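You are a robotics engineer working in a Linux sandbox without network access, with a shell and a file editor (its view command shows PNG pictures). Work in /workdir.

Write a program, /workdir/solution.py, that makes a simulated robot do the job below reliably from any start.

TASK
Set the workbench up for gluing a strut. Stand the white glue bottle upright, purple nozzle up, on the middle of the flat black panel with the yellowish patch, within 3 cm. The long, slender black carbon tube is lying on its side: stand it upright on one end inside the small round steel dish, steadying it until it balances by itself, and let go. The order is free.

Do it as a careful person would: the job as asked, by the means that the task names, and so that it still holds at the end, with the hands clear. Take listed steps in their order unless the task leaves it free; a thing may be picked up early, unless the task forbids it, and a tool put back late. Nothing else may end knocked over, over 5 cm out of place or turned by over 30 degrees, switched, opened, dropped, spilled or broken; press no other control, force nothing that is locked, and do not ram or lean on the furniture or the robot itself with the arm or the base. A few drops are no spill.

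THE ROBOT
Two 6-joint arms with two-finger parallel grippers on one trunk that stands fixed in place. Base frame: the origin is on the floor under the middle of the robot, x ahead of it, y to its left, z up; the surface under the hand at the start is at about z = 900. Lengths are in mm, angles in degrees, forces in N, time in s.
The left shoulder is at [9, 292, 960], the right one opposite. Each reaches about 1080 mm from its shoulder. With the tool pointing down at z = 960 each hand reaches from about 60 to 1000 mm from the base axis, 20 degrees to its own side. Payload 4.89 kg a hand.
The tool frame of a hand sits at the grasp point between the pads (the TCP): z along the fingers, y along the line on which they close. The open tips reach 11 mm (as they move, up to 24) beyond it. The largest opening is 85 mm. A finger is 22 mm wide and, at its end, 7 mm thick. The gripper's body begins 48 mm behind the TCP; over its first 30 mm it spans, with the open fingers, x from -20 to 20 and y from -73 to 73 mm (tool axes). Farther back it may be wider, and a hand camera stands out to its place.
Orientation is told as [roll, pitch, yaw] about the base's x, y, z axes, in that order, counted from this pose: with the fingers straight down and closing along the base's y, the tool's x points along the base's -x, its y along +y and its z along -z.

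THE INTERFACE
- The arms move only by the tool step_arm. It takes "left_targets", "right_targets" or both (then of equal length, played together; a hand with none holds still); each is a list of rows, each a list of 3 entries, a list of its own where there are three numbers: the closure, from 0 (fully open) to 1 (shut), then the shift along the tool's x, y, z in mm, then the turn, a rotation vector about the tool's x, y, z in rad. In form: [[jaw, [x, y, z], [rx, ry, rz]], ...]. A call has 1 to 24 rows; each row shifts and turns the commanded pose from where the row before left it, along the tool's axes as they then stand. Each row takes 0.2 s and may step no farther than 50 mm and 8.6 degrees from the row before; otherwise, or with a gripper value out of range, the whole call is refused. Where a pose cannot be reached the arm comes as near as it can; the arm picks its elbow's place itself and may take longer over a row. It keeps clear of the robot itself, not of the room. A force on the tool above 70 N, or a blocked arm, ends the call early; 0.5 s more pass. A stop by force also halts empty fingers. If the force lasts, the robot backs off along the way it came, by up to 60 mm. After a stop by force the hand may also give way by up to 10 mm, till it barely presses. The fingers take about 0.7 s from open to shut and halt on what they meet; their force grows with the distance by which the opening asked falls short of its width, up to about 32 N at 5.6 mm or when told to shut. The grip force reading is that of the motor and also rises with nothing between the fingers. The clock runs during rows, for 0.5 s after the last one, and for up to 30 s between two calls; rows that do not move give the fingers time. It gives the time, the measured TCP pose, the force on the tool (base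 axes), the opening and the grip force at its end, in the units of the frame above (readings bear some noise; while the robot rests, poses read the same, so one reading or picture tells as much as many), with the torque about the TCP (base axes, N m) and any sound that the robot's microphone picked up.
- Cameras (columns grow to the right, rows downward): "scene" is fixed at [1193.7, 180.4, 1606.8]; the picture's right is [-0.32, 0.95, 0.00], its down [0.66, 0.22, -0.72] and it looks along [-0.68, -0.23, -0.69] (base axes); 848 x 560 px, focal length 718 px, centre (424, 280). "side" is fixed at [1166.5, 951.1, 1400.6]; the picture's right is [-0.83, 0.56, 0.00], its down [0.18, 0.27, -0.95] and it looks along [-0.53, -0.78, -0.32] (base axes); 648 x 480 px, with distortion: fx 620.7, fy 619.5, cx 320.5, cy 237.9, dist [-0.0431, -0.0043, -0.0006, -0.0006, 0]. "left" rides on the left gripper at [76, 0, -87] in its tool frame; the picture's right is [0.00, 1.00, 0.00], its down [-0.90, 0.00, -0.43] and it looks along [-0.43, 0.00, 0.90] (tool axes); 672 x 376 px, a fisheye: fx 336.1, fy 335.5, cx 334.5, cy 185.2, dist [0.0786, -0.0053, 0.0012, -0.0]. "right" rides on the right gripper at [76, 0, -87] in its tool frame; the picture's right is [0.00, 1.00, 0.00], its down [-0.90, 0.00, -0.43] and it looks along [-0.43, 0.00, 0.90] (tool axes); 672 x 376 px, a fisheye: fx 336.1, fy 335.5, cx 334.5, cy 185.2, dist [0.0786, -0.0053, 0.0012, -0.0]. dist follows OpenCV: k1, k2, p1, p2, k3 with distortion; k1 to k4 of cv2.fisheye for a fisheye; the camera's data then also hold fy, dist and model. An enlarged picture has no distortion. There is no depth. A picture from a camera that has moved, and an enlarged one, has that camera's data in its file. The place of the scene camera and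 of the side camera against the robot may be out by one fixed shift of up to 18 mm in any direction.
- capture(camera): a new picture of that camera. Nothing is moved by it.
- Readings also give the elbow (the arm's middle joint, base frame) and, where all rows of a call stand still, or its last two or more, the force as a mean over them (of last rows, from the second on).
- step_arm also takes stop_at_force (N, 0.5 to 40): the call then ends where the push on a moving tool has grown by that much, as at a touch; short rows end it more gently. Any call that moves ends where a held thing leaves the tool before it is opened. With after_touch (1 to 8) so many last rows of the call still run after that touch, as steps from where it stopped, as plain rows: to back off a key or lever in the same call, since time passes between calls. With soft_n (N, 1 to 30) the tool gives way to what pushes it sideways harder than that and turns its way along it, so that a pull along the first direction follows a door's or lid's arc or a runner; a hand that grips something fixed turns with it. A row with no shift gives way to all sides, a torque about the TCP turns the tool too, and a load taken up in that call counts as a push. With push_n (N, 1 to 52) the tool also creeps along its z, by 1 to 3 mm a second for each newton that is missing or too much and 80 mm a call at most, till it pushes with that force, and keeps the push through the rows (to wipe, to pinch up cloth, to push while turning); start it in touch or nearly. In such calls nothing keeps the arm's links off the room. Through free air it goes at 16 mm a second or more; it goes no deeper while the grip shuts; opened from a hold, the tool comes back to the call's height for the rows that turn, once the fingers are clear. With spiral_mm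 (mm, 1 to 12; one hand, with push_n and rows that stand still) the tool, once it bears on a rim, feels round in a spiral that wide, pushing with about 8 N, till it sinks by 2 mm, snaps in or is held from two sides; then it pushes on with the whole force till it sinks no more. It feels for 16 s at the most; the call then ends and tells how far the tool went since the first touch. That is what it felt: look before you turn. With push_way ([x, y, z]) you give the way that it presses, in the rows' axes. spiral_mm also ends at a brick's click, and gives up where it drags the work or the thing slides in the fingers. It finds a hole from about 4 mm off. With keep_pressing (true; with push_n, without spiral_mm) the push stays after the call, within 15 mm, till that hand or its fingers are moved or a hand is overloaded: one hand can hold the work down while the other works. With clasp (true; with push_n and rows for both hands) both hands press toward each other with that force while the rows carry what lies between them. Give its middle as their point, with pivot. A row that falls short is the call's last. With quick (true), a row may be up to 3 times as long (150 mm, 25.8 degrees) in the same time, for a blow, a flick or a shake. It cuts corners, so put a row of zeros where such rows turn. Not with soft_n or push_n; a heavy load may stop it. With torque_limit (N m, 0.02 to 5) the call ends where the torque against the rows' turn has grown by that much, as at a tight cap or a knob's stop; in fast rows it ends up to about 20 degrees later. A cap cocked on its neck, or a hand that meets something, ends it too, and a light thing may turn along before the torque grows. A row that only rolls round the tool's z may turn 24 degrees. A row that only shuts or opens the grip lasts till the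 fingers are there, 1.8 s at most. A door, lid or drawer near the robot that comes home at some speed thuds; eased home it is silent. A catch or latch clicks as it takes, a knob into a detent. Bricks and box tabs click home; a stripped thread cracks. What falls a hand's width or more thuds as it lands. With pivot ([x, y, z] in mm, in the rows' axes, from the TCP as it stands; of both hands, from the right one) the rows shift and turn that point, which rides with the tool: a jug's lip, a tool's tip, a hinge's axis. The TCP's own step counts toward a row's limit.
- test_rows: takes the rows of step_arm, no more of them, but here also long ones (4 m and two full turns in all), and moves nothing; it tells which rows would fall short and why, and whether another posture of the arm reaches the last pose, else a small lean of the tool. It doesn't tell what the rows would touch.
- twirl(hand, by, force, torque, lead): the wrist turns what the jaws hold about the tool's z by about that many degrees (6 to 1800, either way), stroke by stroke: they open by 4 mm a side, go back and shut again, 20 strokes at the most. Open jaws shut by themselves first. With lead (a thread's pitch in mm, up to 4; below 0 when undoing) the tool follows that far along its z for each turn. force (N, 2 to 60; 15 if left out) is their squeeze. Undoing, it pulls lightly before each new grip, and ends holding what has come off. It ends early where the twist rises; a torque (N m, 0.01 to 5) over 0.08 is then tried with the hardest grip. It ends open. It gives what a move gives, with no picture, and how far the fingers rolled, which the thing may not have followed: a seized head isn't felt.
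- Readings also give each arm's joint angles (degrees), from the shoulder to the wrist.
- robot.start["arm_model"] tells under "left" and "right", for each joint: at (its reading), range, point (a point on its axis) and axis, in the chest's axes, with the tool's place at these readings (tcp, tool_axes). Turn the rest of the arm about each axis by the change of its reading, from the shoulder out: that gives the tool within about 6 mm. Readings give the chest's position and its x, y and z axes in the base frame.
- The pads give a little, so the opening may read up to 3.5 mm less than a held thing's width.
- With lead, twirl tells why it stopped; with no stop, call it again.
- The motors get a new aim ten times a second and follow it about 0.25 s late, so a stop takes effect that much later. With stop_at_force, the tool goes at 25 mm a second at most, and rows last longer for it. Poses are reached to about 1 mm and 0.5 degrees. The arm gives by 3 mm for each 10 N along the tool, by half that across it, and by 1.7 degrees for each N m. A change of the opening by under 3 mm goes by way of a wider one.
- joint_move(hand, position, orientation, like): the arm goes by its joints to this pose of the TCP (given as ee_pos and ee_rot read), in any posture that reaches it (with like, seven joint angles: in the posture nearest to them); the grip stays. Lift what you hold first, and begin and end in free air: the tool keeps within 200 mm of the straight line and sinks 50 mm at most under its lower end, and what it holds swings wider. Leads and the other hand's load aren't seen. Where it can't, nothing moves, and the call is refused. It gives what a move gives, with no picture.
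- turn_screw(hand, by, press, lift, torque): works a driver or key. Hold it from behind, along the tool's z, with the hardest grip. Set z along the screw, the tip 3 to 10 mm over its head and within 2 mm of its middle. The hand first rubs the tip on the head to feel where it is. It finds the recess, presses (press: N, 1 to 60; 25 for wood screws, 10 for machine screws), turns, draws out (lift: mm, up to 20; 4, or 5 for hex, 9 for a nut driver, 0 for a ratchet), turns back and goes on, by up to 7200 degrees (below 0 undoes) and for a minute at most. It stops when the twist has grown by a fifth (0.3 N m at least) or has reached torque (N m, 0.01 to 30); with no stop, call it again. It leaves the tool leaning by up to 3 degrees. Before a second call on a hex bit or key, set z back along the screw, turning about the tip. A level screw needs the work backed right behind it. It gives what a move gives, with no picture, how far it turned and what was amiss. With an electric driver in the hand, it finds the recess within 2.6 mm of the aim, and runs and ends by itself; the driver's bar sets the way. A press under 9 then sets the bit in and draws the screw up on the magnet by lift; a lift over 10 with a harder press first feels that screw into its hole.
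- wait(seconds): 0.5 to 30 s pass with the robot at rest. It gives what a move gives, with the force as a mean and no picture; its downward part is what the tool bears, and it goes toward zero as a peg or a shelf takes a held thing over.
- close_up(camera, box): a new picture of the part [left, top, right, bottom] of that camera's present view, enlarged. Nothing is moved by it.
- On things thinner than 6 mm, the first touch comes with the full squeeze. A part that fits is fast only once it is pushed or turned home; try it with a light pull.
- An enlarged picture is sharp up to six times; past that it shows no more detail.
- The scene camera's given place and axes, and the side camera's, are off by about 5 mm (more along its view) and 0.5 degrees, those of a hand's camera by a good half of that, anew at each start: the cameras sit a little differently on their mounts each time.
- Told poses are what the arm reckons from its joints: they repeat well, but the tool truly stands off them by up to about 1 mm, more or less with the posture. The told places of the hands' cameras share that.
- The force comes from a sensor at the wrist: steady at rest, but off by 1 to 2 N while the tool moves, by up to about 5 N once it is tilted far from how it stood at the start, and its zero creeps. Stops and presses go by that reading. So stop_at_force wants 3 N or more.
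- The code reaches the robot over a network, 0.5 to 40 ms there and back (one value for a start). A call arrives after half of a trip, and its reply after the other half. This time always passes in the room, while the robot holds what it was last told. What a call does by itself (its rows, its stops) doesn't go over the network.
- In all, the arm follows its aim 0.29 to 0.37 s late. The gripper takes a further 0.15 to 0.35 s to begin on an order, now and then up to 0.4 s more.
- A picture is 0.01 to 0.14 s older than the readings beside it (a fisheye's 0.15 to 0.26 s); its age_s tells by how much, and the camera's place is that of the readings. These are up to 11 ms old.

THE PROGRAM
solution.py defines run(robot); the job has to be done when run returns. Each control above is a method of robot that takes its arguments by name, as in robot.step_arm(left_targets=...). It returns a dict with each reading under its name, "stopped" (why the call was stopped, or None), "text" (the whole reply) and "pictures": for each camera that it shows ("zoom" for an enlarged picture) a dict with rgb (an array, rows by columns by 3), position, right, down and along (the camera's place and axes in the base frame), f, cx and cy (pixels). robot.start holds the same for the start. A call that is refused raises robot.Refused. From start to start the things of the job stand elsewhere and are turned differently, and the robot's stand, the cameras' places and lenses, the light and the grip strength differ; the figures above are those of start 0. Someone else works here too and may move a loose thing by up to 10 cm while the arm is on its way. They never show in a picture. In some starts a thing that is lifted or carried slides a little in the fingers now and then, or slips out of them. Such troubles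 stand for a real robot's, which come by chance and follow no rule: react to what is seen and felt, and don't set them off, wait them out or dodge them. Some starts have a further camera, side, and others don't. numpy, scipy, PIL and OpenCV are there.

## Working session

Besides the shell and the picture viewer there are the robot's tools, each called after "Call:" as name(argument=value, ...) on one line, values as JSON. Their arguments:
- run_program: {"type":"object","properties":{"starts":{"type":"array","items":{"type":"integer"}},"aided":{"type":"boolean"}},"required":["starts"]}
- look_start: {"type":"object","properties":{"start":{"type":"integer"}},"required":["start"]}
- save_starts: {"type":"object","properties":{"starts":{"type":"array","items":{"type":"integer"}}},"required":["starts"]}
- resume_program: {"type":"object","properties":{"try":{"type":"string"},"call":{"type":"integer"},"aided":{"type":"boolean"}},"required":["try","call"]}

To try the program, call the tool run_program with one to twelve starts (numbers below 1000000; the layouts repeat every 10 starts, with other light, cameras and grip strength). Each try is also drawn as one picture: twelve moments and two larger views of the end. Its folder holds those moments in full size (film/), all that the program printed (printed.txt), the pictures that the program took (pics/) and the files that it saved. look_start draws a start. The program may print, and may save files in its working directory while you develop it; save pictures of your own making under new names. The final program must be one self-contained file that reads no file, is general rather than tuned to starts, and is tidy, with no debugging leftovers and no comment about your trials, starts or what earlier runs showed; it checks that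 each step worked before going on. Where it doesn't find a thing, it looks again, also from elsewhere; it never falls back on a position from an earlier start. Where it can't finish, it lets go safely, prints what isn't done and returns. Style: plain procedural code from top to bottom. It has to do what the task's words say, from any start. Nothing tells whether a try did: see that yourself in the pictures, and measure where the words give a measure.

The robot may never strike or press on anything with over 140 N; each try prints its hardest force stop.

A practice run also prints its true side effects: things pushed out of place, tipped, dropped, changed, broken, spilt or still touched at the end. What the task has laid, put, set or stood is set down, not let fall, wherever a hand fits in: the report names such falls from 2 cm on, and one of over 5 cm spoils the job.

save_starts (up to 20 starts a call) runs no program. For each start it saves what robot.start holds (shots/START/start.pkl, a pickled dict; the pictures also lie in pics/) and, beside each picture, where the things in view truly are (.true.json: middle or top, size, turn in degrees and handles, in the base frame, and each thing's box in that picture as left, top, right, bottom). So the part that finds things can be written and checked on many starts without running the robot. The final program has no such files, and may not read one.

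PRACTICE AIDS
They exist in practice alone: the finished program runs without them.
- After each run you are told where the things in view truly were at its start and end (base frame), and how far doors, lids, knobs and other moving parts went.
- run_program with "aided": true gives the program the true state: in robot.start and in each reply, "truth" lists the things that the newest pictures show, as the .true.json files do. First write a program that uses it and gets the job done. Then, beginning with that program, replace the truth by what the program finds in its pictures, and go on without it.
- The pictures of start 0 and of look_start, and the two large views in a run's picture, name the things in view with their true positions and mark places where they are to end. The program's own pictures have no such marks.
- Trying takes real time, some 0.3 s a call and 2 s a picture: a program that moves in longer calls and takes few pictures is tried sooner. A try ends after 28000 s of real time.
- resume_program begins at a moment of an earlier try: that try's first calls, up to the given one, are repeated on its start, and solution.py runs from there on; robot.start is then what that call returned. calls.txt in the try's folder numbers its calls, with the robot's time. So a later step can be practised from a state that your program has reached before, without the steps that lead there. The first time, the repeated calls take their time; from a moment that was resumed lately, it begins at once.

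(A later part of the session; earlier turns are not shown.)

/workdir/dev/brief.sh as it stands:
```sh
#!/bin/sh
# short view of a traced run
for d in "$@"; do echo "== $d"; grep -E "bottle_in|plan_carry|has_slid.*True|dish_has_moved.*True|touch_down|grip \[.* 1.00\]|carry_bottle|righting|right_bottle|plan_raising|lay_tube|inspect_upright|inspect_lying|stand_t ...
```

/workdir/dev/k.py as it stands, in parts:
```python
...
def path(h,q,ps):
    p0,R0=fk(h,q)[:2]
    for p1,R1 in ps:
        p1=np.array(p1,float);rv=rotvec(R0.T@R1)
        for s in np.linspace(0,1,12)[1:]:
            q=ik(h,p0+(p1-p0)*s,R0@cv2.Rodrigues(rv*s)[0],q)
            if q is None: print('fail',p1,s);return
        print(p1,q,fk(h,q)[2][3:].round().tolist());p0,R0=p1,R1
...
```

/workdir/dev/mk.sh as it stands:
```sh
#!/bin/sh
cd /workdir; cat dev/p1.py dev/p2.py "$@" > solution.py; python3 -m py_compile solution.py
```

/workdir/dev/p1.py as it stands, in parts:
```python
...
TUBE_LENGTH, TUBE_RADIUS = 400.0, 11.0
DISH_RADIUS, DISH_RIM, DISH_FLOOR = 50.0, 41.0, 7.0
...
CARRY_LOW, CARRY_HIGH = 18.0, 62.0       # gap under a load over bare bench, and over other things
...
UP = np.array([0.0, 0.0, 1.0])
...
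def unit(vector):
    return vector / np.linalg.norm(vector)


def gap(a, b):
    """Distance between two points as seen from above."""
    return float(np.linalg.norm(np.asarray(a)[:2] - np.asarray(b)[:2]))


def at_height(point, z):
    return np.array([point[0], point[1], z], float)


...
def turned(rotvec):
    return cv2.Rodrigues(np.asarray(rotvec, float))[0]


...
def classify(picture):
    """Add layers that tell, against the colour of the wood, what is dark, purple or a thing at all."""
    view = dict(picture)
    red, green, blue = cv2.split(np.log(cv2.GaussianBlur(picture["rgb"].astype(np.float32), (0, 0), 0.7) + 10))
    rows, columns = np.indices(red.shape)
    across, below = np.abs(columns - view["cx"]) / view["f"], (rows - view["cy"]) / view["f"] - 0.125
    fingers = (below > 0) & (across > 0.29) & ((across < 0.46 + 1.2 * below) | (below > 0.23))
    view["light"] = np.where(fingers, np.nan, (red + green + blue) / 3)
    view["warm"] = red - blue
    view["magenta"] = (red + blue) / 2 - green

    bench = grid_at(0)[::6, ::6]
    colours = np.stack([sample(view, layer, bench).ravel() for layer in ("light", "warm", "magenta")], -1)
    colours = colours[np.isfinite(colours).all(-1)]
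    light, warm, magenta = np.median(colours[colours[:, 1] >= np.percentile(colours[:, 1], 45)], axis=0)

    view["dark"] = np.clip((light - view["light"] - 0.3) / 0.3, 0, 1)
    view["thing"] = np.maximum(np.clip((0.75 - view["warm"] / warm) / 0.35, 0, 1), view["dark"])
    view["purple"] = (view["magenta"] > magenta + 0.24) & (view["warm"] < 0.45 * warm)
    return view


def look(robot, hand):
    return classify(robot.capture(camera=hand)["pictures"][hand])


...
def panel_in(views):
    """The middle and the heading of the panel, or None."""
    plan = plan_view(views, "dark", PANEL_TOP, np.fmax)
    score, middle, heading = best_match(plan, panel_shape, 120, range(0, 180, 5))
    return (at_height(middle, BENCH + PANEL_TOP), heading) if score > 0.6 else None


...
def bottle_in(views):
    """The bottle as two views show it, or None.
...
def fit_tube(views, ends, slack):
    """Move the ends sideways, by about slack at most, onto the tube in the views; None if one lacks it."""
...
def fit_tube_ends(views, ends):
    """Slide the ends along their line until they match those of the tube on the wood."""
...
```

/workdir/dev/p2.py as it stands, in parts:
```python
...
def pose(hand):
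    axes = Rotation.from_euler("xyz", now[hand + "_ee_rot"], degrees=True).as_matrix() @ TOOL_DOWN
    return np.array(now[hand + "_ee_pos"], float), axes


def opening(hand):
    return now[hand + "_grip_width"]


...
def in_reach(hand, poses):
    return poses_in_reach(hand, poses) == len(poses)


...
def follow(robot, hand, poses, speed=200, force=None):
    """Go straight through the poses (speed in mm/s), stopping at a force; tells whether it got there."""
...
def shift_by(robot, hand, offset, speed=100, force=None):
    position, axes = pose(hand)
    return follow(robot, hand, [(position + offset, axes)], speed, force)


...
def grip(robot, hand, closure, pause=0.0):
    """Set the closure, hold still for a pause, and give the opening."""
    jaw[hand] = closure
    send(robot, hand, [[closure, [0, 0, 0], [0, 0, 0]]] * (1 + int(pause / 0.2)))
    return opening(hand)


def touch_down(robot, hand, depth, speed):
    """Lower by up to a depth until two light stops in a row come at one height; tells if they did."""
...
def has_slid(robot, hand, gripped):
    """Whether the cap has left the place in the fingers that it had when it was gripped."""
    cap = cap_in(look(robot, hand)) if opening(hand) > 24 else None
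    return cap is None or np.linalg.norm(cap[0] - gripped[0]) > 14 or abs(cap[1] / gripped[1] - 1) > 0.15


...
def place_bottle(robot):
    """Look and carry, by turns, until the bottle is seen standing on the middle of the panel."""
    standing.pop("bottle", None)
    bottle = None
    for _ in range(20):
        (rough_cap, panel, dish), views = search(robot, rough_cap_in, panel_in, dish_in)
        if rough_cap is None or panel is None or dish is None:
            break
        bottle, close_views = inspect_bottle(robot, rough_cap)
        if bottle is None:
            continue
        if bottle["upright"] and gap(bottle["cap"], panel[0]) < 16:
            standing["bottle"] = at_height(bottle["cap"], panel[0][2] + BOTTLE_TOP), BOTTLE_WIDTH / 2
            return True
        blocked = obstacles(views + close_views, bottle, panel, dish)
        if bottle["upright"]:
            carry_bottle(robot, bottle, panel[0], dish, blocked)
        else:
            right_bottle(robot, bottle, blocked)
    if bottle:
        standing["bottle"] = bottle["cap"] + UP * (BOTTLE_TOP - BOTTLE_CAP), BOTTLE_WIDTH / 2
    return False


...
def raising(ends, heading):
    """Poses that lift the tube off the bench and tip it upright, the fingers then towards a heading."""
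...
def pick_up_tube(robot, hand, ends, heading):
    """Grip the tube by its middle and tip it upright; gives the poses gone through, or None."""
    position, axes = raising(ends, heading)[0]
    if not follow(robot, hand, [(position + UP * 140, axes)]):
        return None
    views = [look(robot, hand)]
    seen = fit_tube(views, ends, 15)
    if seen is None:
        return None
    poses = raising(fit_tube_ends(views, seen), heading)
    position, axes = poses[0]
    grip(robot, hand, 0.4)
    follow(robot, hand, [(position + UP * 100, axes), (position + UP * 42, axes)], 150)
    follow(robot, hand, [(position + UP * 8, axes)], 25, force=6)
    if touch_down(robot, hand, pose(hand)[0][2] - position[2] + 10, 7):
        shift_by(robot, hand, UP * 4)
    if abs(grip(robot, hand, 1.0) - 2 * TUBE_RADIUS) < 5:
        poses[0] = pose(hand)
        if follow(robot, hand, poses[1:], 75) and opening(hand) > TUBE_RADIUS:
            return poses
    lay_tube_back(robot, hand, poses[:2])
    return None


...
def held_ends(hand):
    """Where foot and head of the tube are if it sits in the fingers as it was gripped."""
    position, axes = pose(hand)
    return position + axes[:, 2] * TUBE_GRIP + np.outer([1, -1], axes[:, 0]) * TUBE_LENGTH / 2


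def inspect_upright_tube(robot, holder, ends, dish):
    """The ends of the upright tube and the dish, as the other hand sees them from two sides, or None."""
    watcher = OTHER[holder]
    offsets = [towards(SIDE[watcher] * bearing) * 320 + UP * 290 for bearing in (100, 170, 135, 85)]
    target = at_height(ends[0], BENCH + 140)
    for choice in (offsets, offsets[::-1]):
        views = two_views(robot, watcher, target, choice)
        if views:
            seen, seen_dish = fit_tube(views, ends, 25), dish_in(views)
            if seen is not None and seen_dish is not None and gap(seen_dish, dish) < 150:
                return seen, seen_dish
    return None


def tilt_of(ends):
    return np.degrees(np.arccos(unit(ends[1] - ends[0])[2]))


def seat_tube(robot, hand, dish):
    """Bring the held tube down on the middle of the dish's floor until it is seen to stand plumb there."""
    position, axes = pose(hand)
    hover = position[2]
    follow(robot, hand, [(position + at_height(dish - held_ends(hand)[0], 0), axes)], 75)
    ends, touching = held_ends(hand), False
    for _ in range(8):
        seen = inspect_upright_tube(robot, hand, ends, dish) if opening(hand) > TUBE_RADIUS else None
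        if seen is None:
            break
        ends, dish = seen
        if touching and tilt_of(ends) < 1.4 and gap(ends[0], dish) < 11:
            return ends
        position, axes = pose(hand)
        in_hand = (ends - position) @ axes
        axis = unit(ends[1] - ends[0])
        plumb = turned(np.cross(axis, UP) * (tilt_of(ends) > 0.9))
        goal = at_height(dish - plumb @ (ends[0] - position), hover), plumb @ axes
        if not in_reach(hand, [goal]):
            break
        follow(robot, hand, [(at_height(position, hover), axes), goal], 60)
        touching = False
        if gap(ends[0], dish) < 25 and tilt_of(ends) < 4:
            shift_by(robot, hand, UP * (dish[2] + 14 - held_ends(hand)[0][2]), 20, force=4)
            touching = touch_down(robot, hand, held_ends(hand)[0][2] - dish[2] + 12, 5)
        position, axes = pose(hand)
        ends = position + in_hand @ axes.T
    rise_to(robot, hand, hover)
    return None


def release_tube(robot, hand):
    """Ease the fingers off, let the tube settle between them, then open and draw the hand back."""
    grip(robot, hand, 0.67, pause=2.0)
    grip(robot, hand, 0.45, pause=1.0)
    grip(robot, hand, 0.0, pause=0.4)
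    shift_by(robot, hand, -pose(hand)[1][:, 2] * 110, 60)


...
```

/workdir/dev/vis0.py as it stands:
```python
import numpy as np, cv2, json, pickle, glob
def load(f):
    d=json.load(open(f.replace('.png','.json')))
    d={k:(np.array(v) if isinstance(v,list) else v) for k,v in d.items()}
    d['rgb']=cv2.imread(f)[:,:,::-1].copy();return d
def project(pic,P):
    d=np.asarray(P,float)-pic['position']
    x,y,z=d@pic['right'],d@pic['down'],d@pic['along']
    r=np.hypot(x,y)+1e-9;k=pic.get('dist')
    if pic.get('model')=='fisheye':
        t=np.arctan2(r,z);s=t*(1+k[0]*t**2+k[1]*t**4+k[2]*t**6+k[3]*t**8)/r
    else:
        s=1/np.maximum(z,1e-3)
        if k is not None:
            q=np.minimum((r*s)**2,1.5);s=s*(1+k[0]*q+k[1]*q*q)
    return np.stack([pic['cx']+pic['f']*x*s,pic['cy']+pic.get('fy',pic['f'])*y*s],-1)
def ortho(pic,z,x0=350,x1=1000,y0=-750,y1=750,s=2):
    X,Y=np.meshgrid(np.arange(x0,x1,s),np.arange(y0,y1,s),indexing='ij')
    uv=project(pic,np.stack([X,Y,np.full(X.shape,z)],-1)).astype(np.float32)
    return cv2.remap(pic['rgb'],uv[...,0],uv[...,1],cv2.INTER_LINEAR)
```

View /tmp/m.png

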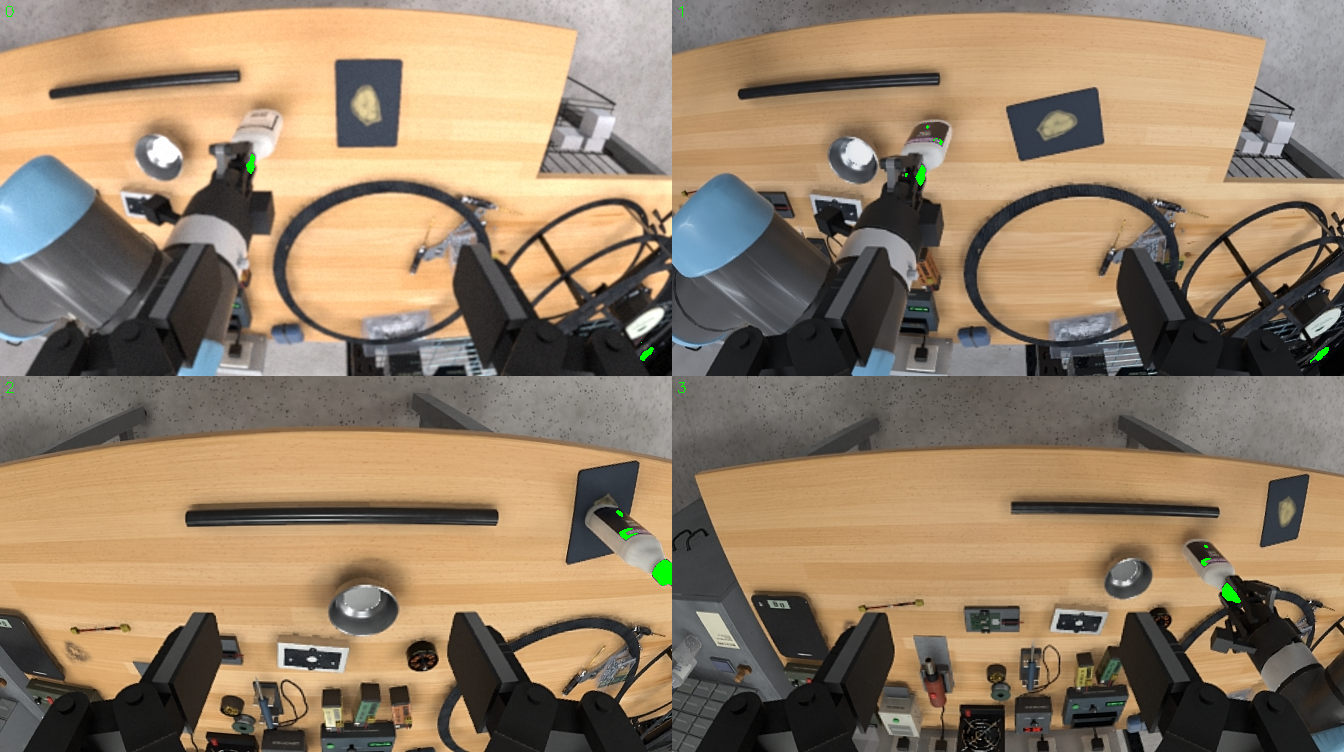

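```bash
cd /workdir && grep -c "1112.0" runs/011_start*/log.txt | tr '\n' ' '; python3 - <<'E'
s=open('dev/p1.py').read()
s=s.replace('''(view["warm"] < 0.45 * warm)\n''','''(view["warm"] < 0.45 * warm) & ~fingers\n''')
open('dev/p1.py','w').write(s)
s=open('dev/p2.py').read()
s=s.replace('''    return cap is None or np.linalg.norm(cap[0] - gripped[0]) > 14 or abs(cap[1] / gripped[1] - 1) > 0.15
''','''    return cap is None or np.linalg.norm(cap[0] - gripped[0]) > 13
''')
s=s.replace('''        if bottle["upright"] and gap(bottle["cap"], panel[0]) < 16:
''','''        if gap(bottle["cap"], panel[0]) < 100:
            panel = panel_in(close_views) or panel
        if bottle["upright"] and gap(bottle["cap"], panel[0]) < 16:
''')
open('dev/p2.py','w').write(s)
E
cat > /tmp/a.py <<'E'
import sys,json,cv2,numpy as np,glob,re
sys.path.insert(0,'dev')
import p1
from p1 import *
from vis0 import load
np.set_printoptions(precision=1,suppress=True,linewidth=200)
_bm=p1.best_match;sc=[]
def bm(*a):
    r=_bm(*a);sc.append(round(r[0],2));return r
p1.best_match=bm
T={0:(694,264,700,272),1:(638,271,638,274),2:(740,419,742,425),3:(642,344,639,349),4:(607,314,610,313),5:(646,334,646,339),6:(632,206,638,208),7:(618,302,626,300),8:(642,408,654,410),9:(652,434,655,445)}
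for st in range(10):
    d='runs/010_start0' if st==0 else f'runs/011_start{st}'
    fs=sorted(glob.glob(d+'/pics/*_left.png'))
    vs=[(f,load(f)) for f in fs]
    close=[v for f,v in vs if abs(v['position'][2]-1302)<4][-2:]
    V=[classify(v) for v in close];sc.clear()
    p=panel_in(V);b=bottle_in(V);t=np.array(T[st])
    print(st,p[0][:2]-t[2:],b['cap'][:2]-t[:2],'rel err',b['cap'][:2]-p[0][:2]-(t[:2]-t[2:]),sc)
    # upright tube: foot height
    up=[v for f,v in vs if abs(v['position'][2]-1330)<4]
    log=open(d+'/log.txt').read()
    E=[np.array(eval(m)) for m in re.findall(r'inspect_upright_tube  -> \[(\[\[.*?\]\])',log)]
    out=[]
    for k,e in enumerate(E):
        V=[classify(v) for v in up[2*k:2*k+2]]
        out.append(fit_tube_ends(V,e)[0][2])
    z=float(re.findall(r'touch_down \[right [\d.]+ 5\] -> True at \[.*?, .*?, ([\d.]+)\]',log)[0])
    print('    foot z',np.array(out),'true',round(1167-(z-907),1),907,907)
E
python3 /tmp/a.py 2>/dev/null
```

```text
runs/011_start1/log.txt:0 runs/011_start2/log.txt:0 runs/011_start3/log.txt:0 runs/011_start4/log.txt:0 runs/011_start5/log.txt:0 runs/011_start6/log.txt:0 runs/011_start7/log.txt:0 runs/011_start8/log.txt:0 runs/011_start9/log.txt:0 0 [-2.5 -2. ] [ 1.2 -0.9] rel err [3.7 1.1] [0.76]
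    foot z [949.5 904.6 904.6] true 959.2 907 907
1 [ 2.  -1.5] [ 2.9 -0.6] rel err [0.9 0.9] [0.71]
    foot z [929.6 905.1 905.1] true 956.9 907 907
2 [3. 0.] [4.5 0.1] rel err [1.5 0.1] [0.62]
    foot z [940.2 908.9 907.9] true 952.0 907 907
3 [3.5 1. ] [ 5.8 -1. ] rel err [ 2.3 -2. ] [0.65]
    foot z [939.8 909.7 909.7] true 959.4 907 907
4 [-2.5 -0.5] [0.  1.2] rel err [2.5 1.7] [0.79]
    foot z [941.8 907.8 907.8] true 955.3 907 907
5 [-1.  -1.5] [ 0.8 -1. ] rel err [1.8 0.5] [0.72]
    foot z [945.9 905.4 904.3] true 955.9 907 907
6 [-3. -3.] [-0.3 -2.8] rel err [2.7 0.2] [0.64]
    foot z [936.8 901.9 901.9] true 954.9 907 907
7 [-6.  0.] [-3.6 -0.9] rel err [ 2.4 -0.9] [0.71]
    foot z [917.7 902.9 902.9] true 959.4 907 907
8 [-6.5  0. ] [-4.5  0.5] rel err [2.  0.5] [0.75]
    foot z [937.5 897.5 897.5] true 961.7 907 907
9 [0. 0.] [ 2.6 -0.5] rel err [ 2.6 -0.5] [0.76]
    foot z [955.3 902.3 902.3] true 963.7 907 907
```

```bash
cd /workdir && python3 - <<'E'
s=open('dev/p2.py').read()
old=s[s.index('    views = [look(robot, hand)]\n    seen = fit_tube(views, ends, 15)'):s.index('    position, axes = poses[0]\n    grip(robot, hand, 0.4)')]
s=s.replace(old,'''    views = [look(robot, hand)]
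    seen = fit_tube(views, ends, 15)
    if seen is None or gap(fit_tube_ends(views, seen)[0], seen[0]) > 30:
        return None
    poses = raising(seen, heading)
''')
s=s.replace('''            if seen is not None and seen_dish is not None and gap(seen_dish, dish) < 150:
                return seen, seen_dish
''','''            if seen is not None and seen_dish is not None and gap(seen_dish, dish) < 150:
                over_wood = gap(seen[0], seen_dish) > 2 * DISH_RADIUS
                return fit_tube_ends(views, seen) if over_wood else seen, seen_dish
''')
old=s[s.index('def seat_tube'):s.index('def release_tube')]
s=s.replace(old,'''def seat_tube(robot, hand, dish):
    """Bring the held tube down on the middle of the dish's floor until it is seen to stand plumb there."""
    ends, touching = held_ends(hand), False
    for _ in range(9):
        seen = inspect_upright_tube(robot, hand, ends, dish) if opening(hand) > TUBE_RADIUS else None
        if seen is None:
            break
        ends, dish = seen
        if touching and tilt_of(ends) < 1.4 and gap(ends[0], dish) < 11:
            return ends
        position, axes = pose(hand)
        in_hand = (ends - position) @ axes
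        plumb = turned(np.cross(unit(ends[1] - ends[0]), UP) * (tilt_of(ends) > 0.9)) @ axes
        seated = dish - plumb @ in_hand[0]
        over = seated + UP * CARRY_HIGH
        poses = [(at_height(position, over[2]), axes), (over, plumb)]
        if not in_reach(hand, [*poses, (seated, plumb)]):
            break
        follow(robot, hand, poses, 60)
        touching = False
        if gap(ends[0], dish) < 25 and tilt_of(ends) < 4:
            follow(robot, hand, [(seated + UP * 8, plumb)], 20, force=4)
            touching = touch_down(robot, hand, 40, 5)
        position, axes = pose(hand)
        ends = position + in_hand @ axes.T
    shift_by(robot, hand, UP * max(0, dish[2] + CARRY_HIGH - ends[0][2]))
    return None


''')
open('dev/p2.py','w').write(s)
E
dev/mk.sh dev/trace.py
```

```text
(no output)
```

Call:
run_program(starts=[30,31,32,33,34,35,36,37,38,39,42,47])

```text
start 30: the program ran to its end; ended at 194 s after 140 calls; force stops 0; side effects: none; picture: runs/012_start30/film.png
truly, at the start (base frame, mm): glue bottle middle [619.0, -366.0, 987.0], turned 172.0 degrees; carbon panel middle [700.0, 272.0, 902.0], turned -7.0 degrees; carbon tube middle [603.0, -50.0, 911.0], turned -90.0 degrees; steel dish middle [740.0, -20.0, 921.0], turned -90.0 degrees; brushless motor middle [870.0, 90.0, 923.0], turned -90.0 degrees
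truly, at the end (base frame, mm): glue bottle middle [695.0, 267.0, 991.0], turned 92.0 degrees; carbon panel middle [700.0, 272.0, 902.0], turned -7.0 degrees; carbon tube middle [740.0, -19.0, 1107.0], turned -163.0 degrees; steel dish middle [740.0, -20.0, 921.0], turned -90.0 degrees
truly, parts that move: shrink sleeve slides from -12 (shut) to 76 (open) mm: -0 at the start, -0 to -0 on the way, -0 at the end; outer jig screw turns from 0 (shut) to 612 (open) degrees: 0 at the start, 0 to 0 on the way, 0 at the end; hot air switch turns from 0 (shut) to 24 (open) degrees: -0 at the start, -0 to -0 on the way, -0 at the end; near jig screw turns from 0 (shut) to 612 (open) degrees: 0 at the start, 0 to 0 on the way, 0 at the end; wrench thumb screw turns from -315 (shut) to 1440 (open) degrees: 0 at the start, 0 to 0 on the way, 0 at the end; wrench jaw slides from -4 (shut) to 16 (open) mm: 0 at the start, 0 to 0 on the way, 0 at the end
The glue bottle stands on the panel.
The tube stands in the dish.

start 31: the program ran to its end; ended at 214 s after 162 calls; force stops 0; side effects: none; picture: runs/012_start31/film.png
truly, at the start (base frame, mm): glue bottle middle [625.0, -384.0, 987.0], turned -39.0 degrees; carbon panel middle [638.0, 274.0, 902.0], turned 38.0 degrees; carbon tube middle [603.0, -100.0, 911.0], turned -90.0 degrees; steel dish middle [740.0, -70.0, 921.0], turned -90.0 degrees; short red lead middle [870.0, -303.0, 916.0], turned -90.0 degrees; clamped circuit board middle [870.0, -340.0, 909.0], turned -90.0 degrees; carbon motor plate middle [870.0, -150.0, 921.0], turned -97.0 degrees; assembly jig middle [870.0, -150.0, 910.0], turned -97.0 degrees; shrink sleeve middle [830.0, -534.0, 904.0], slid to -0.0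 (shut -12.0, open 76.0); spliced lead middle [835.0, -565.0, 904.0], turned -81.0 degrees
truly, at the end (base frame, mm): glue bottle middle [639.0, 268.0, 991.0], turned -90.0 degrees; carbon panel middle [638.0, 274.0, 902.0], turned 38.0 degrees; carbon tube middle [740.0, -73.0, 1107.0], turned -175.0 degrees; steel dish middle [740.0, -70.0, 921.0], turned -90.0 degrees
truly, parts that move: shrink sleeve slides from -12 (shut) to 76 (open) mm: -0 at the start, -0 to -0 on the way, -0 at the end; outer jig screw turns from 0 (shut) to 612 (open) degrees: 0 at the start, 0 to 0 on the way, 0 at the end; near jig screw turns from 0 (shut) to 612 (open) degrees: 0 at the start, 0 to 0 on the way, 0 at the end; hot air switch turns from 0 (shut) to 24 (open) degrees: -0 at the start, -0 to -0 on the way, -0 at the end; wrench thumb screw turns from -315 (shut) to 1440 (open) degrees: 0 at the start, 0 to 0 on the way, 0 at the end
The glue bottle stands on the panel.
The tube stands in the dish.

start 32: the program ran to its end; ended at 216 s after 157 calls; force stops 0; side effects: none; picture: runs/012_start32/film.png
truly, at the start (base frame, mm): glue bottle middle [730.0, -147.0, 987.0], turned -136.0 degrees; carbon panel middle [742.0, 425.0, 902.0], turned -108.0 degrees; carbon tube middle [653.0, -50.0, 911.0], turned -90.0 degrees; steel dish middle [790.0, -20.0, 921.0], turned -90.0 degrees
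truly, at the end (base frame, mm): glue bottle middle [736.0, 421.0, 991.0], turned -87.0 degrees; carbon panel middle [742.0, 425.0, 902.0], turned -108.0 degrees; carbon tube middle [788.0, -19.0, 1107.0], turned -170.0 degrees; steel dish middle [790.0, -20.0, 921.0], turned -90.0 degrees
truly, parts that move: shrink sleeve slides from -12 (shut) to 76 (open) mm: -0 at the start, -0 to -0 on the way, -0 at the end; outer jig screw turns from 0 (shut) to 612 (open) degrees: 0 at the start, 0 to 0 on the way, 0 at the end; near jig screw turns from 0 (shut) to 612 (open) degrees: 0 at the start, 0 to 0 on the way, 0 at the end; wrench thumb screw turns from -315 (shut) to 1440 (open) degrees: 0 at the start, 0 to 0 on the way, 0 at the end
The glue bottle stands on the panel.
The tube stands in the dish.

start 33: the program ran to its end; ended at 219 s after 165 calls; force stops 0; side effects: none; picture: runs/012_start33/film.png
truly, at the start (base frame, mm): glue bottle middle [710.0, -283.0, 987.0], turned -108.0 degrees; carbon panel middle [639.0, 349.0, 902.0], turned -76.0 degrees; carbon tube middle [553.0, -50.0, 911.0], turned -90.0 degrees; steel dish middle [690.0, -20.0, 921.0], turned -90.0 degrees; outer jig screw middle [816.0, -136.0, 924.0], turned to 0.0 degrees (shut 0.0, open 612.0); short red lead middle [820.0, -253.0, 916.0], turned -90.0 degrees; carbon motor plate middle [820.0, -100.0, 921.0], turned -97.0 degrees; assembly jig middle [820.0, -100.0, 910.0], turned -97.0 degrees; clamped circuit board middle [820.0, -290.0, 909.0], turned -90.0 degrees; near jig screw middle [824.0, -64.0, 924.0], turned to 0.0 degrees (shut 0.0, open 612.0); brushless motor middle [820.0, 90.0, 923.0], turned -90.0 degrees
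truly, at the end (base frame, mm): glue bottle middle [639.0, 342.0, 991.0], turned -84.0 degrees; carbon panel middle [639.0, 349.0, 902.0], turned -76.0 degrees; carbon tube middle [690.0, -22.0, 1107.0], turned -152.0 degrees; steel dish middle [690.0, -20.0, 921.0], turned -90.0 degrees
truly, parts that move: outer jig screw turns from 0 (shut) to 612 (open) degrees: 0 at the start, 0 to 0 on the way, 0 at the end; near jig screw turns from 0 (shut) to 612 (open) degrees: 0 at the start, 0 to 0 on the way, 0 at the end; shrink sleeve slides from -12 (shut) to 76 (open) mm: -0 at the start, -0 to -0 on the way, -0 at the end; hot air switch turns from 0 (shut) to 24 (open) degrees: -0 at the start, -0 to -0 on the way, -0 at the end; wrench thumb screw turns from -315 (shut) to 1440 (open) degrees: 0 at the start, 0 to 0 on the way, 0 at the end; wrench jaw slides from -4 (shut) to 16 (open) mm: 0 at the start, 0 to 0 on the way, 0 at the end
The glue bottle stands on the panel.
The tube stands in the dish.

start 34: the program ran to its end; ended at 216 s after 161 calls; force stops 0; side effects: none; picture: runs/012_start34/film.png
truly, at the start (base frame, mm): glue bottle middle [669.0, -188.0, 987.0], turned 12.0 degrees; carbon panel middle [610.0, 313.0, 902.0], turned 1.0 degrees; carbon tube middle [553.0, -100.0, 911.0], turned -90.0 degrees; steel dish middle [690.0, -70.0, 921.0], turned -90.0 degrees; brushless motor middle [820.0, 40.0, 923.0], turned -90.0 degrees
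truly, at the end (base frame, mm): glue bottle middle [607.0, 315.0, 991.0], turned 91.0 degrees; carbon panel middle [610.0, 313.0, 902.0], turned 1.0 degrees; carbon tube middle [686.0, -68.0, 1107.0], turned -161.0 degrees; steel dish middle [690.0, -70.0, 921.0], turned -90.0 degrees
truly, parts that move: shrink sleeve slides from -12 (shut) to 76 (open) mm: -0 at the start, -0 to -0 on the way, -0 at the end; outer jig screw turns from 0 (shut) to 612 (open) degrees: 0 at the start, 0 to 0 on the way, 0 at the end; near jig screw turns from 0 (shut) to 612 (open) degrees: 0 at the start, 0 to 0 on the way, 0 at the end; wrench thumb screw turns from -315 (shut) to 1440 (open) degrees: 0 at the start, 0 to 0 on the way, 0 at the end; wrench jaw slides from -4 (shut) to 16 (open) mm: 0 at the start, 0 to 0 on the way, 0 at the end
The glue bottle stands on the panel.
The tube stands in the dish.

start 35: the program ran to its end; ended at 212 s after 155 calls; force stops 0; side effects: none; picture: runs/012_start35/film.png
truly, at the start (base frame, mm): glue bottle middle [777.0, -478.0, 987.0], turned -148.0 degrees; carbon panel middle [646.0, 339.0, 902.0], turned -166.0 degrees; carbon tube middle [653.0, -50.0, 911.0], turned -90.0 degrees; steel dish middle [790.0, -20.0, 921.0], turned -90.0 degrees
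truly, at the end (base frame, mm): glue bottle middle [642.0, 335.0, 991.0], turned -88.0 degrees; carbon panel middle [646.0, 339.0, 902.0], turned -166.0 degrees; carbon tube middle [787.0, -19.0, 1107.0], turned -157.0 degrees; steel dish middle [790.0, -20.0, 921.0], turned -90.0 degrees
truly, parts that move: shrink sleeve slides from -12 (shut) to 76 (open) mm: -0 at the start, -0 to -0 on the way, -0 at the end; hot air switch turns from 0 (shut) to 24 (open) degrees: -0 at the start, -0 to -0 on the way, -0 at the end; bench scale tare button slides from 0 (shut) to 2 (open) mm: -0 at the start, -0 to -0 on the way, -0 at the end; outer jig screw turns from 0 (shut) to 612 (open) degrees: 0 at the start, 0 to 0 on the way, 0 at the end; near jig screw turns from 0 (shut) to 612 (open) degrees: 0 at the start, 0 to 0 on the way, 0 at the end
The glue bottle stands on the panel.
The tube stands in the dish.

start 36: the program ran to its end; ended at 193 s after 141 calls; force stops 0; side effects: none; picture: runs/012_start36/film.png
truly, at the start (base frame, mm): glue bottle middle [611.0, -424.0, 987.0], turned -22.0 degrees; carbon panel middle [638.0, 208.0, 902.0], turned 15.0 degrees; carbon tube middle [653.0, -100.0, 911.0], turned -90.0 degrees; steel dish middle [790.0, -70.0, 921.0], turned -90.0 degrees
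truly, at the end (base frame, mm): glue bottle middle [634.0, 209.0, 991.0], turned -85.0 degrees; carbon panel middle [638.0, 208.0, 902.0], turned 15.0 degrees; carbon tube middle [788.0, -69.0, 1107.0], turned -141.0 degrees; steel dish middle [790.0, -70.0, 921.0], turned -90.0 degrees
truly, parts that move: shrink sleeve slides from -12 (shut) to 76 (open) mm: -0 at the start, -0 to -0 on the way, -0 at the end; outer jig screw turns from 0 (shut) to 612 (open) degrees: 0 at the start, 0 to 0 on the way, 0 at the end; near jig screw turns from 0 (shut) to 612 (open) degrees: 0 at the start, 0 to 0 on the way, 0 at the end; hot air switch turns from 0 (shut) to 24 (open) degrees: -0 at the start, -0 to -0 on the way, -0 at the end
The glue bottle stands on the panel.
The tube stands in the dish.

start 37: the program ran to its end; ended at 299 s after 226 calls; force stops 0; side effects: none; picture: runs/012_start37/film.png
truly, at the start (base frame, mm): glue bottle middle [541.0, -212.0, 987.0], turned 68.0 degrees; carbon panel middle [626.0, 300.0, 902.0], turned 164.0 degrees; carbon tube middle [603.0, -50.0, 911.0], turned -90.0 degrees; steel dish middle [740.0, -20.0, 921.0], turned -90.0 degrees
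truly, at the end (base frame, mm): glue bottle middle [619.0, 299.0, 991.0], turned 91.0 degrees; carbon panel middle [626.0, 300.0, 902.0], turned 164.0 degrees; carbon tube middle [737.0, -19.0, 1107.0], turned -165.0 degrees; steel dish middle [740.0, -20.0, 921.0], turned -90.0 degrees
truly, parts that move: outer jig screw turns from 0 (shut) to 612 (open) degrees: 0 at the start, 0 to 0 on the way, 0 at the end; near jig screw turns from 0 (shut) to 612 (open) degrees: 0 at the start, 0 to 0 on the way, 0 at the end; shrink sleeve slides from -12 (shut) to 76 (open) mm: -0 at the start, -0 to -0 on the way, -0 at the end
The glue bottle stands on the panel.
The tube stands in the dish.

start 38: the program ran to its end; ended at 208 s after 149 calls; force stops 0; side effects: none; picture: runs/012_start38/film.png
truly, at the start (base frame, mm): glue bottle middle [698.0, -476.0, 987.0], turned -53.0 degrees; carbon panel middle [654.0, 410.0, 902.0], turned 140.0 degrees; carbon tube middle [603.0, -50.0, 911.0], turned -90.0 degrees; steel dish middle [740.0, -20.0, 921.0], turned -90.0 degrees; short red lead middle [870.0, -253.0, 916.0], turned -90.0 degrees
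truly, at the end (base frame, mm): glue bottle middle [656.0, 414.0, 991.0], turned -85.0 degrees; carbon panel middle [654.0, 410.0, 902.0], turned 140.0 degrees; carbon tube middle [738.0, -20.0, 1107.0], turned -166.0 degrees; steel dish middle [740.0, -20.0, 921.0], turned -90.0 degrees
truly, parts that move: shrink sleeve slides from -12 (shut) to 76 (open) mm: -0 at the start, -0 to -0 on the way, -0 at the end; hot air switch turns from 0 (shut) to 24 (open) degrees: -0 at the start, -0 to -0 on the way, -0 at the end; outer jig screw turns from 0 (shut) to 612 (open) degrees: 0 at the start, 0 to 0 on the way, 0 at the end; near jig screw turns from 0 (shut) to 612 (open) degrees: 0 at the start, 0 to 0 on the way, 0 at the end; wrench thumb screw turns from -315 (shut) to 1440 (open) degrees: 0 at the start, 0 to 0 on the way, 0 at the end; wrench jaw slides from -4 (shut) to 16 (open) mm: 0 at the start, 0 to 0 on the way, 0 at the end
The glue bottle stands on the panel.
The tube stands in the dish.

start 39: the program ran to its end; ended at 208 s after 152 calls; force stops 0; side effects: none; picture: runs/012_start39/film.png
truly, at the start (base frame, mm): glue bottle middle [710.0, -454.0, 987.0], turned 50.0 degrees; carbon panel middle [655.0, 445.0, 902.0], turned 119.0 degrees; carbon tube middle [603.0, 0.0, 911.0], turned -90.0 degrees; steel dish middle [740.0, 30.0, 921.0], turned -90.0 degrees
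truly, at the end (base frame, mm): glue bottle middle [656.0, 445.0, 991.0], turned 92.0 degrees; carbon panel middle [655.0, 445.0, 902.0], turned 119.0 degrees; carbon tube middle [739.0, 31.0, 1107.0], turned -174.0 degrees; steel dish middle [740.0, 30.0, 921.0], turned -90.0 degrees
truly, parts that move: shrink sleeve slides from -12 (shut) to 76 (open) mm: -0 at the start, -0 to -0 on the way, -0 at the end; hot air switch turns from 0 (shut) to 24 (open) degrees: -0 at the start, -0 to -0 on the way, -0 at the end; bench scale tare button slides from 0 (shut) to 2 (open) mm: -0 at the start, -0 to -0 on the way, -0 at the end; throttle dial turns from 0 (shut) to 270 (open) degrees: 0 at the start, 0 to 0 on the way, 0 at the end; outer jig screw turns from 0 (shut) to 612 (open) degrees: 0 at the start, 0 to 0 on the way, 0 at the end; near jig screw turns from 0 (shut) to 612 (open) degrees: 0 at the start, 0 to 0 on the way, 0 at the end; wrench thumb screw turns from -315 (shut) to 1440 (open) degrees: 0 at the start, 0 to 0 on the way, 0 at the end; wrench jaw slides from -4 (shut) to 16 (open) mm: 0 at the start, 0 to 0 on the way, 0 at the end
The glue bottle stands on the panel.
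The tube stands in the dish.

start 42: the program ran to its end; ended at 190 s after 139 calls; force stops 0; side effects: none; picture: runs/012_start42/film.png
truly, at the start (base frame, mm): glue bottle middle [730.0, -147.0, 987.0], turned -136.0 degrees; carbon panel middle [742.0, 425.0, 902.0], turned -108.0 degrees; carbon tube middle [653.0, -50.0, 911.0], turned -90.0 degrees; steel dish middle [790.0, -20.0, 921.0], turned -90.0 degrees; brushless motor middle [920.0, 90.0, 923.0], turned -90.0 degrees
truly, at the end (base frame, mm): glue bottle middle [739.0, 424.0, 991.0], turned -88.0 degrees; carbon panel middle [742.0, 425.0, 902.0], turned -108.0 degrees; carbon tube middle [789.0, -19.0, 1107.0], turned -159.0 degrees; steel dish middle [790.0, -20.0, 921.0], turned -90.0 degrees
truly, parts that move: outer jig screw turns from 0 (shut) to 612 (open) degrees: 0 at the start, 0 to 0 on the way, 0 at the end; near jig screw turns from 0 (shut) to 612 (open) degrees: 0 at the start, 0 to 0 on the way, 0 at the end; shrink sleeve slides from -12 (shut) to 76 (open) mm: -0 at the start, -0 to -0 on the way, -0 at the end; wrench jaw slides from -4 (shut) to 16 (open) mm: 0 at the start, 0 to 0 on the way, 0 at the end; wrench thumb screw turns from -315 (shut) to 1440 (open) degrees: 0 at the start, 0 to 0 on the way, 0 at the end
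The glue bottle stands on the panel.
The tube stands in the dish.

start 47: the program ran to its end; ended at 191 s after 146 calls; force stops 0; side effects: none; picture: runs/012_start47/film.png
truly, at the start (base frame, mm): glue bottle middle [541.0, -212.0, 987.0], turned 68.0 degrees; carbon panel middle [626.0, 300.0, 902.0], turned 164.0 degrees; carbon tube middle [603.0, -50.0, 911.0], turned -90.0 degrees; steel dish middle [740.0, -20.0, 921.0], turned -90.0 degrees
truly, at the end (base frame, mm): glue bottle middle [624.0, 295.0, 991.0], turned 93.0 degrees; carbon panel middle [626.0, 300.0, 902.0], turned 164.0 degrees; carbon tube middle [738.0, -20.0, 1107.0], turned -168.0 degrees; steel dish middle [740.0, -20.0, 921.0], turned -90.0 degrees
truly, parts that move: outer jig screw turns from 0 (shut) to 612 (open) degrees: 0 at the start, 0 to 0 on the way, 0 at the end; near jig screw turns from 0 (shut) to 612 (open) degrees: 0 at the start, 0 to 0 on the way, 0 at the end; shrink sleeve slides from -12 (shut) to 76 (open) mm: -0 at the start, -0 to -0 on the way, -0 at the end
The glue bottle stands on the panel.
The tube stands in the dish.
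```

```bash
cd /workdir; for d in runs/012_start*; do echo "$d carries $(grep -c 'carry_bottle' $d/log.txt) slid $(grep -c 'has_slid.*True' $d/log.txt) dishmoved $(grep -c 'dish_has_moved.*True' $d/log.txt) pickups $(grep -c 'pick_up_tube' $d/log.txt) | $(grep inspect_upright $d/log.txt | sed -E 's/.*-> \[\[\[[^,]*, [^,]*, ([0-9.]+)\].*tilt ([0-9.]+) off ([0-9.]+)/z\1 t\2 o\3/' | tr '\n' ';') $(grep -E 'touch_down .right 40' $d/log.txt | sed -E 's/.*-> (\w+) at \[[^,]*, [^,]*, ([0-9.]+).*/\1 \2/')"; done; dev/brief.sh runs/012_start37 | head -60
```

```text
runs/012_start30 carries 2 slid 0 dishmoved 0 pickups 1 | z956.6 t0.73 o138.9;z968.2 t0.38 o2.2;z896.1 t0.40 o0.5;z896.0 t0.35 o1.3; True 1106.9
runs/012_start31 carries 3 slid 0 dishmoved 0 pickups 1 | z961.9 t0.30 o138.9;z968.0 t0.13 o1.8;z899.7 t0.25 o2.3;z899.7 t0.05 o3.2; True 1105.0
runs/012_start32 carries 3 slid 0 dishmoved 0 pickups 1 | z950.0 t0.15 o137.3;z969.0 t0.23 o1.7;z892.3 t0.32 o2.1;z892.3 t0.18 o1.7; True 1109.3
runs/012_start33 carries 3 slid 1 dishmoved 0 pickups 1 | z963.7 t0.48 o140.4;z968.2 t0.18 o4.1;z901.8 t0.19 o1.6;z901.8 t0.18 o1.3; True 1104.8
runs/012_start34 carries 3 slid 0 dishmoved 0 pickups 1 | z952.4 t0.62 o133.2;z969.0 t0.44 o4.4;z892.2 t0.63 o1.1;z892.2 t0.28 o0.7; True 1106.2
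runs/012_start35 carries 2 slid 0 dishmoved 0 pickups 1 | z951.5 t0.58 o140.6;z968.8 t0.55 o3.5;z892.9 t0.52 o2.2;z892.9 t0.26 o0.4; True 1108.1
runs/012_start36 carries 2 slid 0 dishmoved 0 pickups 1 | z952.6 t0.43 o134.2;z968.8 t0.33 o3.6;z896.7 t0.39 o2.7;z896.7 t0.36 o2.3; True 1110.6
runs/012_start37 carries 6 slid 4 dishmoved 0 pickups 1 | z956.3 t1.05 o135.3;z969.1 t0.28 o2.7;z897.2 t0.42 o2.1;z897.2 t0.11 o0.3; True 1107.8
runs/012_start38 carries 2 slid 0 dishmoved 0 pickups 1 | z954.2 t0.34 o136.7;z969.2 t0.57 o3.2;z895.3 t0.49 o0.2;z895.3 t0.53 o1.2; True 1107.9
runs/012_start39 carries 2 slid 0 dishmoved 0 pickups 1 | z948.2 t0.82 o141.6;z969.1 t0.49 o0.8;z893.6 t0.21 o0.7;z893.6 t0.30 o0.5; True 1112.2
runs/012_start42 carries 2 slid 0 dishmoved 0 pickups 1 | z947.7 t0.11 o137.3;z968.8 t0.25 o2.2;z892.9 t0.25 o0.3;z892.9 t0.11 o0.6; True 1112.1
runs/012_start47 carries 2 slid 0 dishmoved 0 pickups 1 | z959.8 t0.17 o139.3;z969.5 t0.39 o3.1;z895.4 t0.21 o2.2;z895.4 t0.19 o1.4; True 1102.4
== runs/012_start37
8.4  bottle_in  -> {cap:[539.4, -212.3, 1042.0]  upright:True rise:90.00 heading:69}
8.4   plan_carry  -> [right R[0, 0, 69] R[0, 0, 90] [14: [[539.4, -212.3] True] .. [[665.0, 80.0] True]]]
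17.9   grip [right 1.00] -> 29.20 at [542.7, -211.8, 1050.3] w29.2 F[0.0, 1.2, 0.8] 
61.1   touch_down [right 28.60 10] -> True at [665.8, 79.8, 1054.0] w29.2 F[0.6, -0.1, -1.1] stop3
64.3  carry_bottle  -> None
72.8  bottle_in  -> {cap:[665.1, 79.3, 1042.0]  upright:True rise:90.00 heading:84}
72.8   plan_carry  -> [left R[0, 0, 84] R[0, 0, 90] [6: [[665.1, 79.3] True] .. [[620.0, 297.5] True]]]
83.1   grip [left 1.00] -> 29.20 at [664.9, 80.0, 1049.8] w29.2 F[0.3, 0.9, -0.1] 
88.2   SLID
90.5   touch_down [left 29.10 10] -> True at [660.1, 121.9, 1069.1] w29.2 F[1.7, 0.1, -2.7] stop3
93.5  carry_bottle  -> None
101.8  bottle_in  -> {cap:[659.0, 115.7, 1042.0]  upright:True rise:90.00 heading:87}
101.8   plan_carry  -> [left R[0, 0, 87] R[0, 0, 90] [6: [[659.0, 115.7] True] .. [[620.0, 297.5] True]]]
112.3   grip [left 1.00] -> 29.20 at [659.0, 116.9, 1050.4] w29.2 F[1.2, 0.8, 0.0] 
114.6   SLID
117.2   touch_down [left 27.80 10] -> True at [658.9, 117.0, 1065.7] w29.2 F[0.8, 0.7, 0.0] stop3
121.0  carry_bottle  -> None
129.2  bottle_in  -> {cap:[658.9, 115.9, 1042.0]  upright:True rise:90.00 heading:87}
129.2   plan_carry  -> [left R[0, 0, 87] R[0, 0, 90] [6: [[658.9, 115.9] True] .. [[620.0, 300.0] True]]]
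139.1   grip [left 1.00] -> 29.20 at [657.6, 116.7, 1048.8] w29.2 F[1.0, 0.3, 0.0] 
140.6   SLID
142.8   touch_down [left 29.30 10] -> True at [657.5, 116.9, 1069.4] w29.2 F[1.1, 0.4, 0.0] stop3
145.8  carry_bottle  -> None
153.7  bottle_in  -> {cap:[659.9, 115.9, 1042.0]  upright:True rise:90.00 heading:90}
153.7   plan_carry  -> [left R[0, 0, 90] R[0, 0, 90] [6: [[659.9, 115.9] True] .. [[620.0, 297.5] True]]]
164.3   grip [left 1.00] -> 29.20 at [661.3, 116.8, 1048.9] w29.2 F[0.2, -0.1, 0.2] 
165.6   SLID
167.9   touch_down [left 29.60 10] -> True at [661.1, 116.9, 1069.6] w29.2 F[0.5, -0.3, -3.4] stop3
170.8  carry_bottle  -> None
179.0  bottle_in  -> {cap:[661.5, 115.9, 1042.0]  upright:True rise:90.00 heading:93}
179.0   plan_carry  -> [left R[0, 0, 93] R[0, 0, 90] [6: [[661.5, 115.9] True] .. [[620.0, 300.0] True]]]
189.2   grip [left 1.00] -> 29.20 at [661.3, 116.9, 1049.9] w29.2 F[0.7, 0.7, -0.7] 
208.3   touch_down [left 28.40 10] -> True at [620.1, 300.2, 1054.2] w29.2 F[0.5, 0.1, -3.3] stop3
211.4  carry_bottle  -> None
219.3  bottle_in  -> {cap:[621.5, 300.9, 1042.0]  upright:True rise:90.00 heading:90}
219.3 place_bottle  -> True
227.1  inspect_lying_tube  -> [[602.7, -249.5, 911.0], [600.3, 150.5, 911.0]]
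227.1  plan_raising  -> [right [[602.7, -249.5, 911.0], [600.3, 150.5, 911.0]] 45]
239.0   touch_down [right 17.68 7] -> True at [605.6, -49.1, 921.4] w51.2 F[0.2, 0.7, 0.4] stop3
241.4   grip [right 1.00] -> 22.00 at [605.6, -49.2, 925.6] w22.0 F[-0.1, 0.5, -0.4] 
254.3   upright tilt 1.05 off 135.3
263.0   upright tilt 0.28 off 2.7
273.6   touch_down [right 40 5] -> True at [725.4, -28.3, 1107.8] w21.6 F[-1.4, -2.1, 3.6] stop4
278.7   upright tilt 0.42 off 2.1
297.1  upright tilt 0.11 off 0.3
297.1 stand_tube  -> True
299.3 bottle_is_on_panel  -> True
```

```bash
cd /workdir && for s in 31 32 34; do dev/brief.sh runs/012_start$s | sed '/place_bottle/q'; done
```

```text
== runs/012_start31
9.0  bottle_in  -> {cap:[626.8, -387.9, 1042.0]  upright:True rise:90.00 heading:144}
9.0   plan_carry  -> [right R[0, 0, -36] R[0, 0, -90] [12: [[626.8, -387.9] True] .. [[685.0, 92.5] True]]]
17.2   grip [right 1.00] -> 29.20 at [625.4, -388.1, 1049.8] w29.2 F[0.1, 0.0, 0.8] 
57.0   touch_down [right 27.90 10] -> True at [686.0, 91.5, 1050.8] w29.2 F[0.5, -0.6, -2.1] stop3
60.1  carry_bottle  -> None
68.5  bottle_in  -> {cap:[688.1, 93.1, 1042.0]  upright:True rise:90.00 heading:81}
68.5   plan_carry  -> [left R[0, 0, 81] R[0, 0, 90] [6: [[688.1, 93.1] True] .. [[640.0, 270.0] True]]]
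79.3   grip [left 1.00] -> 29.20 at [688.5, 95.5, 1050.6] w29.2 F[-0.4, -0.1, 0.7] 
84.4   follow [left [[[672.5, 127.5, 1068.0] R[0, 0, 90]]] 25] -> False at [675.9, 120.0, 1068.6] w28.9 F[-0.7, 1.6, 2.0] stop8
86.5   touch_down [left 28.60 10] -> True at [675.9, 119.5, 1068.8] w28.9 F[-0.6, 0.7, 1.3] stop3
89.6  carry_bottle  -> None
97.8  bottle_in  -> {cap:[681.1, 113.3, 1042.0]  upright:True rise:90.00 heading:99}
97.8   plan_carry  -> [left R[0, 0, 99] R[0, 0, 90] [5: [[681.1, 113.3] True] .. [[640.0, 270.0] True]]]
107.9   grip [left 1.00] -> 29.20 at [680.5, 115.6, 1049.6] w29.2 F[-0.3, -0.1, 0.1] 
123.9   touch_down [left 27.80 10] -> True at [639.8, 269.7, 1053.6] w29.2 F[-0.1, 0.3, -2.4] stop3
127.0  carry_bottle  -> None
134.6  bottle_in  -> {cap:[642.1, 268.1, 1042.0]  upright:True rise:90.00 heading:90}
134.6 place_bottle  -> True
== runs/012_start32
8.8  bottle_in  -> {cap:[726.1, -145.6, 1042.0]  upright:True rise:90.00 heading:42}
8.8   plan_carry  -> [right R[0, 0, 42] R[0, 0, 90] [6: [[726.1, -145.6] True] .. [[710.0, 70.0] True]]]
18.8   grip [right 1.00] -> 29.30 at [726.7, -149.7, 1050.2] w29.3 F[0.2, -0.5, 0.5] 
41.9   touch_down [right 27.40 10] -> True at [709.7, 69.9, 1049.9] w29.3 F[-0.8, -0.3, -2.4] stop3
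44.9  carry_bottle  -> None
53.5  bottle_in  -> {cap:[708.6, 73.2, 1042.0]  upright:True rise:90.00 heading:90}
53.5   plan_carry  -> [left R[0, 0, 90] R[0, 0, 90] [9: [[708.6, 73.2] True] .. [[737.5, 420.0] True]]]
64.3   grip [left 1.00] -> 29.30 at [709.9, 74.9, 1050.2] w29.3 F[0.5, 1.1, 0.5] 
77.4   follow [left [[[737.5, 245.0, 1068.0] R[0, 0, 90]]] 25] -> False at [737.5, 233.1, 1070.5] w28.9 F[0.7, 1.7, 3.3] stop9
79.5   touch_down [left 30.50 10] -> True at [737.4, 232.7, 1070.5] w28.9 F[0.5, 1.5, -2.0] stop3
82.5  carry_bottle  -> None
90.8  bottle_in  -> {cap:[728.5, 212.0, 1042.0]  upright:True rise:90.00 heading:96}
90.8   plan_carry  -> [left R[0, 0, 96] R[0, 0, 90] [6: [[728.5, 212.0] True] .. [[737.5, 422.5] True]]]
101.3   grip [left 1.00] -> 29.30 at [730.1, 214.1, 1049.9] w29.3 F[0.1, 1.0, 0.9] 
120.3   touch_down [left 28.10 10] -> True at [737.2, 422.6, 1053.9] w29.3 F[0.3, 0.8, -1.4] stop3
123.5  carry_bottle  -> None
131.8  bottle_in  -> {cap:[736.4, 420.5, 1042.0]  upright:True rise:90.00 heading:93}
131.8 place_bottle  -> True
== runs/012_start34
8.5  bottle_in  -> {cap:[668.0, -187.8, 1042.0]  upright:True rise:90.00 heading:12}
8.5   plan_carry  -> [right R[0, 0, 12] R[0, 0, 90] [9: [[668.0, -187.8] True] .. [[630.0, 135.0] True]]]
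17.6   grip [right 1.00] -> 29.10 at [668.8, -188.0, 1050.5] w29.1 F[0.0, -0.7, 0.7] 
36.0   follow [right [[[600.0, -42.5, 1068.0] R[0, 0, 90]]] 25] -> False at [600.2, -66.6, 1069.4] w29.1 F[0.2, 0.3, -0.7] stop6
37.9   touch_down [right 29.40 10] -> True at [600.1, -66.7, 1069.4] w29.1 F[0.2, -0.9, -1.9] stop3
40.9  carry_bottle  -> None
54.2  bottle_in  -> {cap:[598.8, -72.0, 1042.0]  upright:True rise:90.00 heading:87}
54.2   plan_carry  -> [left R[0, 0, 87] R[0, 0, 90] [10: [[598.8, -72.0] True] .. [[607.5, 307.5] True]]]
65.9   grip [left 1.00] -> 29.10 at [599.5, -80.5, 1050.1] w29.1 F[-0.5, -0.2, 0.4] 
76.0   follow [left [[[630.0, 52.5, 1068.0] R[0, 0, 90]]] 25] -> False at [624.3, 42.7, 1069.2] w28.8 F[0.0, 0.7, 0.4] stop10
78.0   touch_down [left 29.20 10] -> True at [624.0, 42.8, 1069.4] w28.8 F[-0.5, 0.5, -1.9] stop3
81.0  carry_bottle  -> None
89.5  bottle_in  -> {cap:[618.0, 45.6, 1042.0]  upright:True rise:90.00 heading:96}
89.5   plan_carry  -> [left R[0, 0, 96] R[0, 0, 90] [7: [[618.0, 45.6] True] .. [[607.5, 310.0] True]]]
100.1   grip [left 1.00] -> 29.10 at [623.2, 41.4, 1050.4] w29.1 F[0.1, 0.4, 0.3] 
122.5   touch_down [left 27.90 10] -> True at [607.3, 309.7, 1054.4] w29.1 F[-0.4, -0.8, -2.0] stop3
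125.7  carry_bottle  -> None
133.7  bottle_in  -> {cap:[605.8, 315.8, 1042.0]  upright:True rise:90.00 heading:93}
133.7 place_bottle  -> True
```

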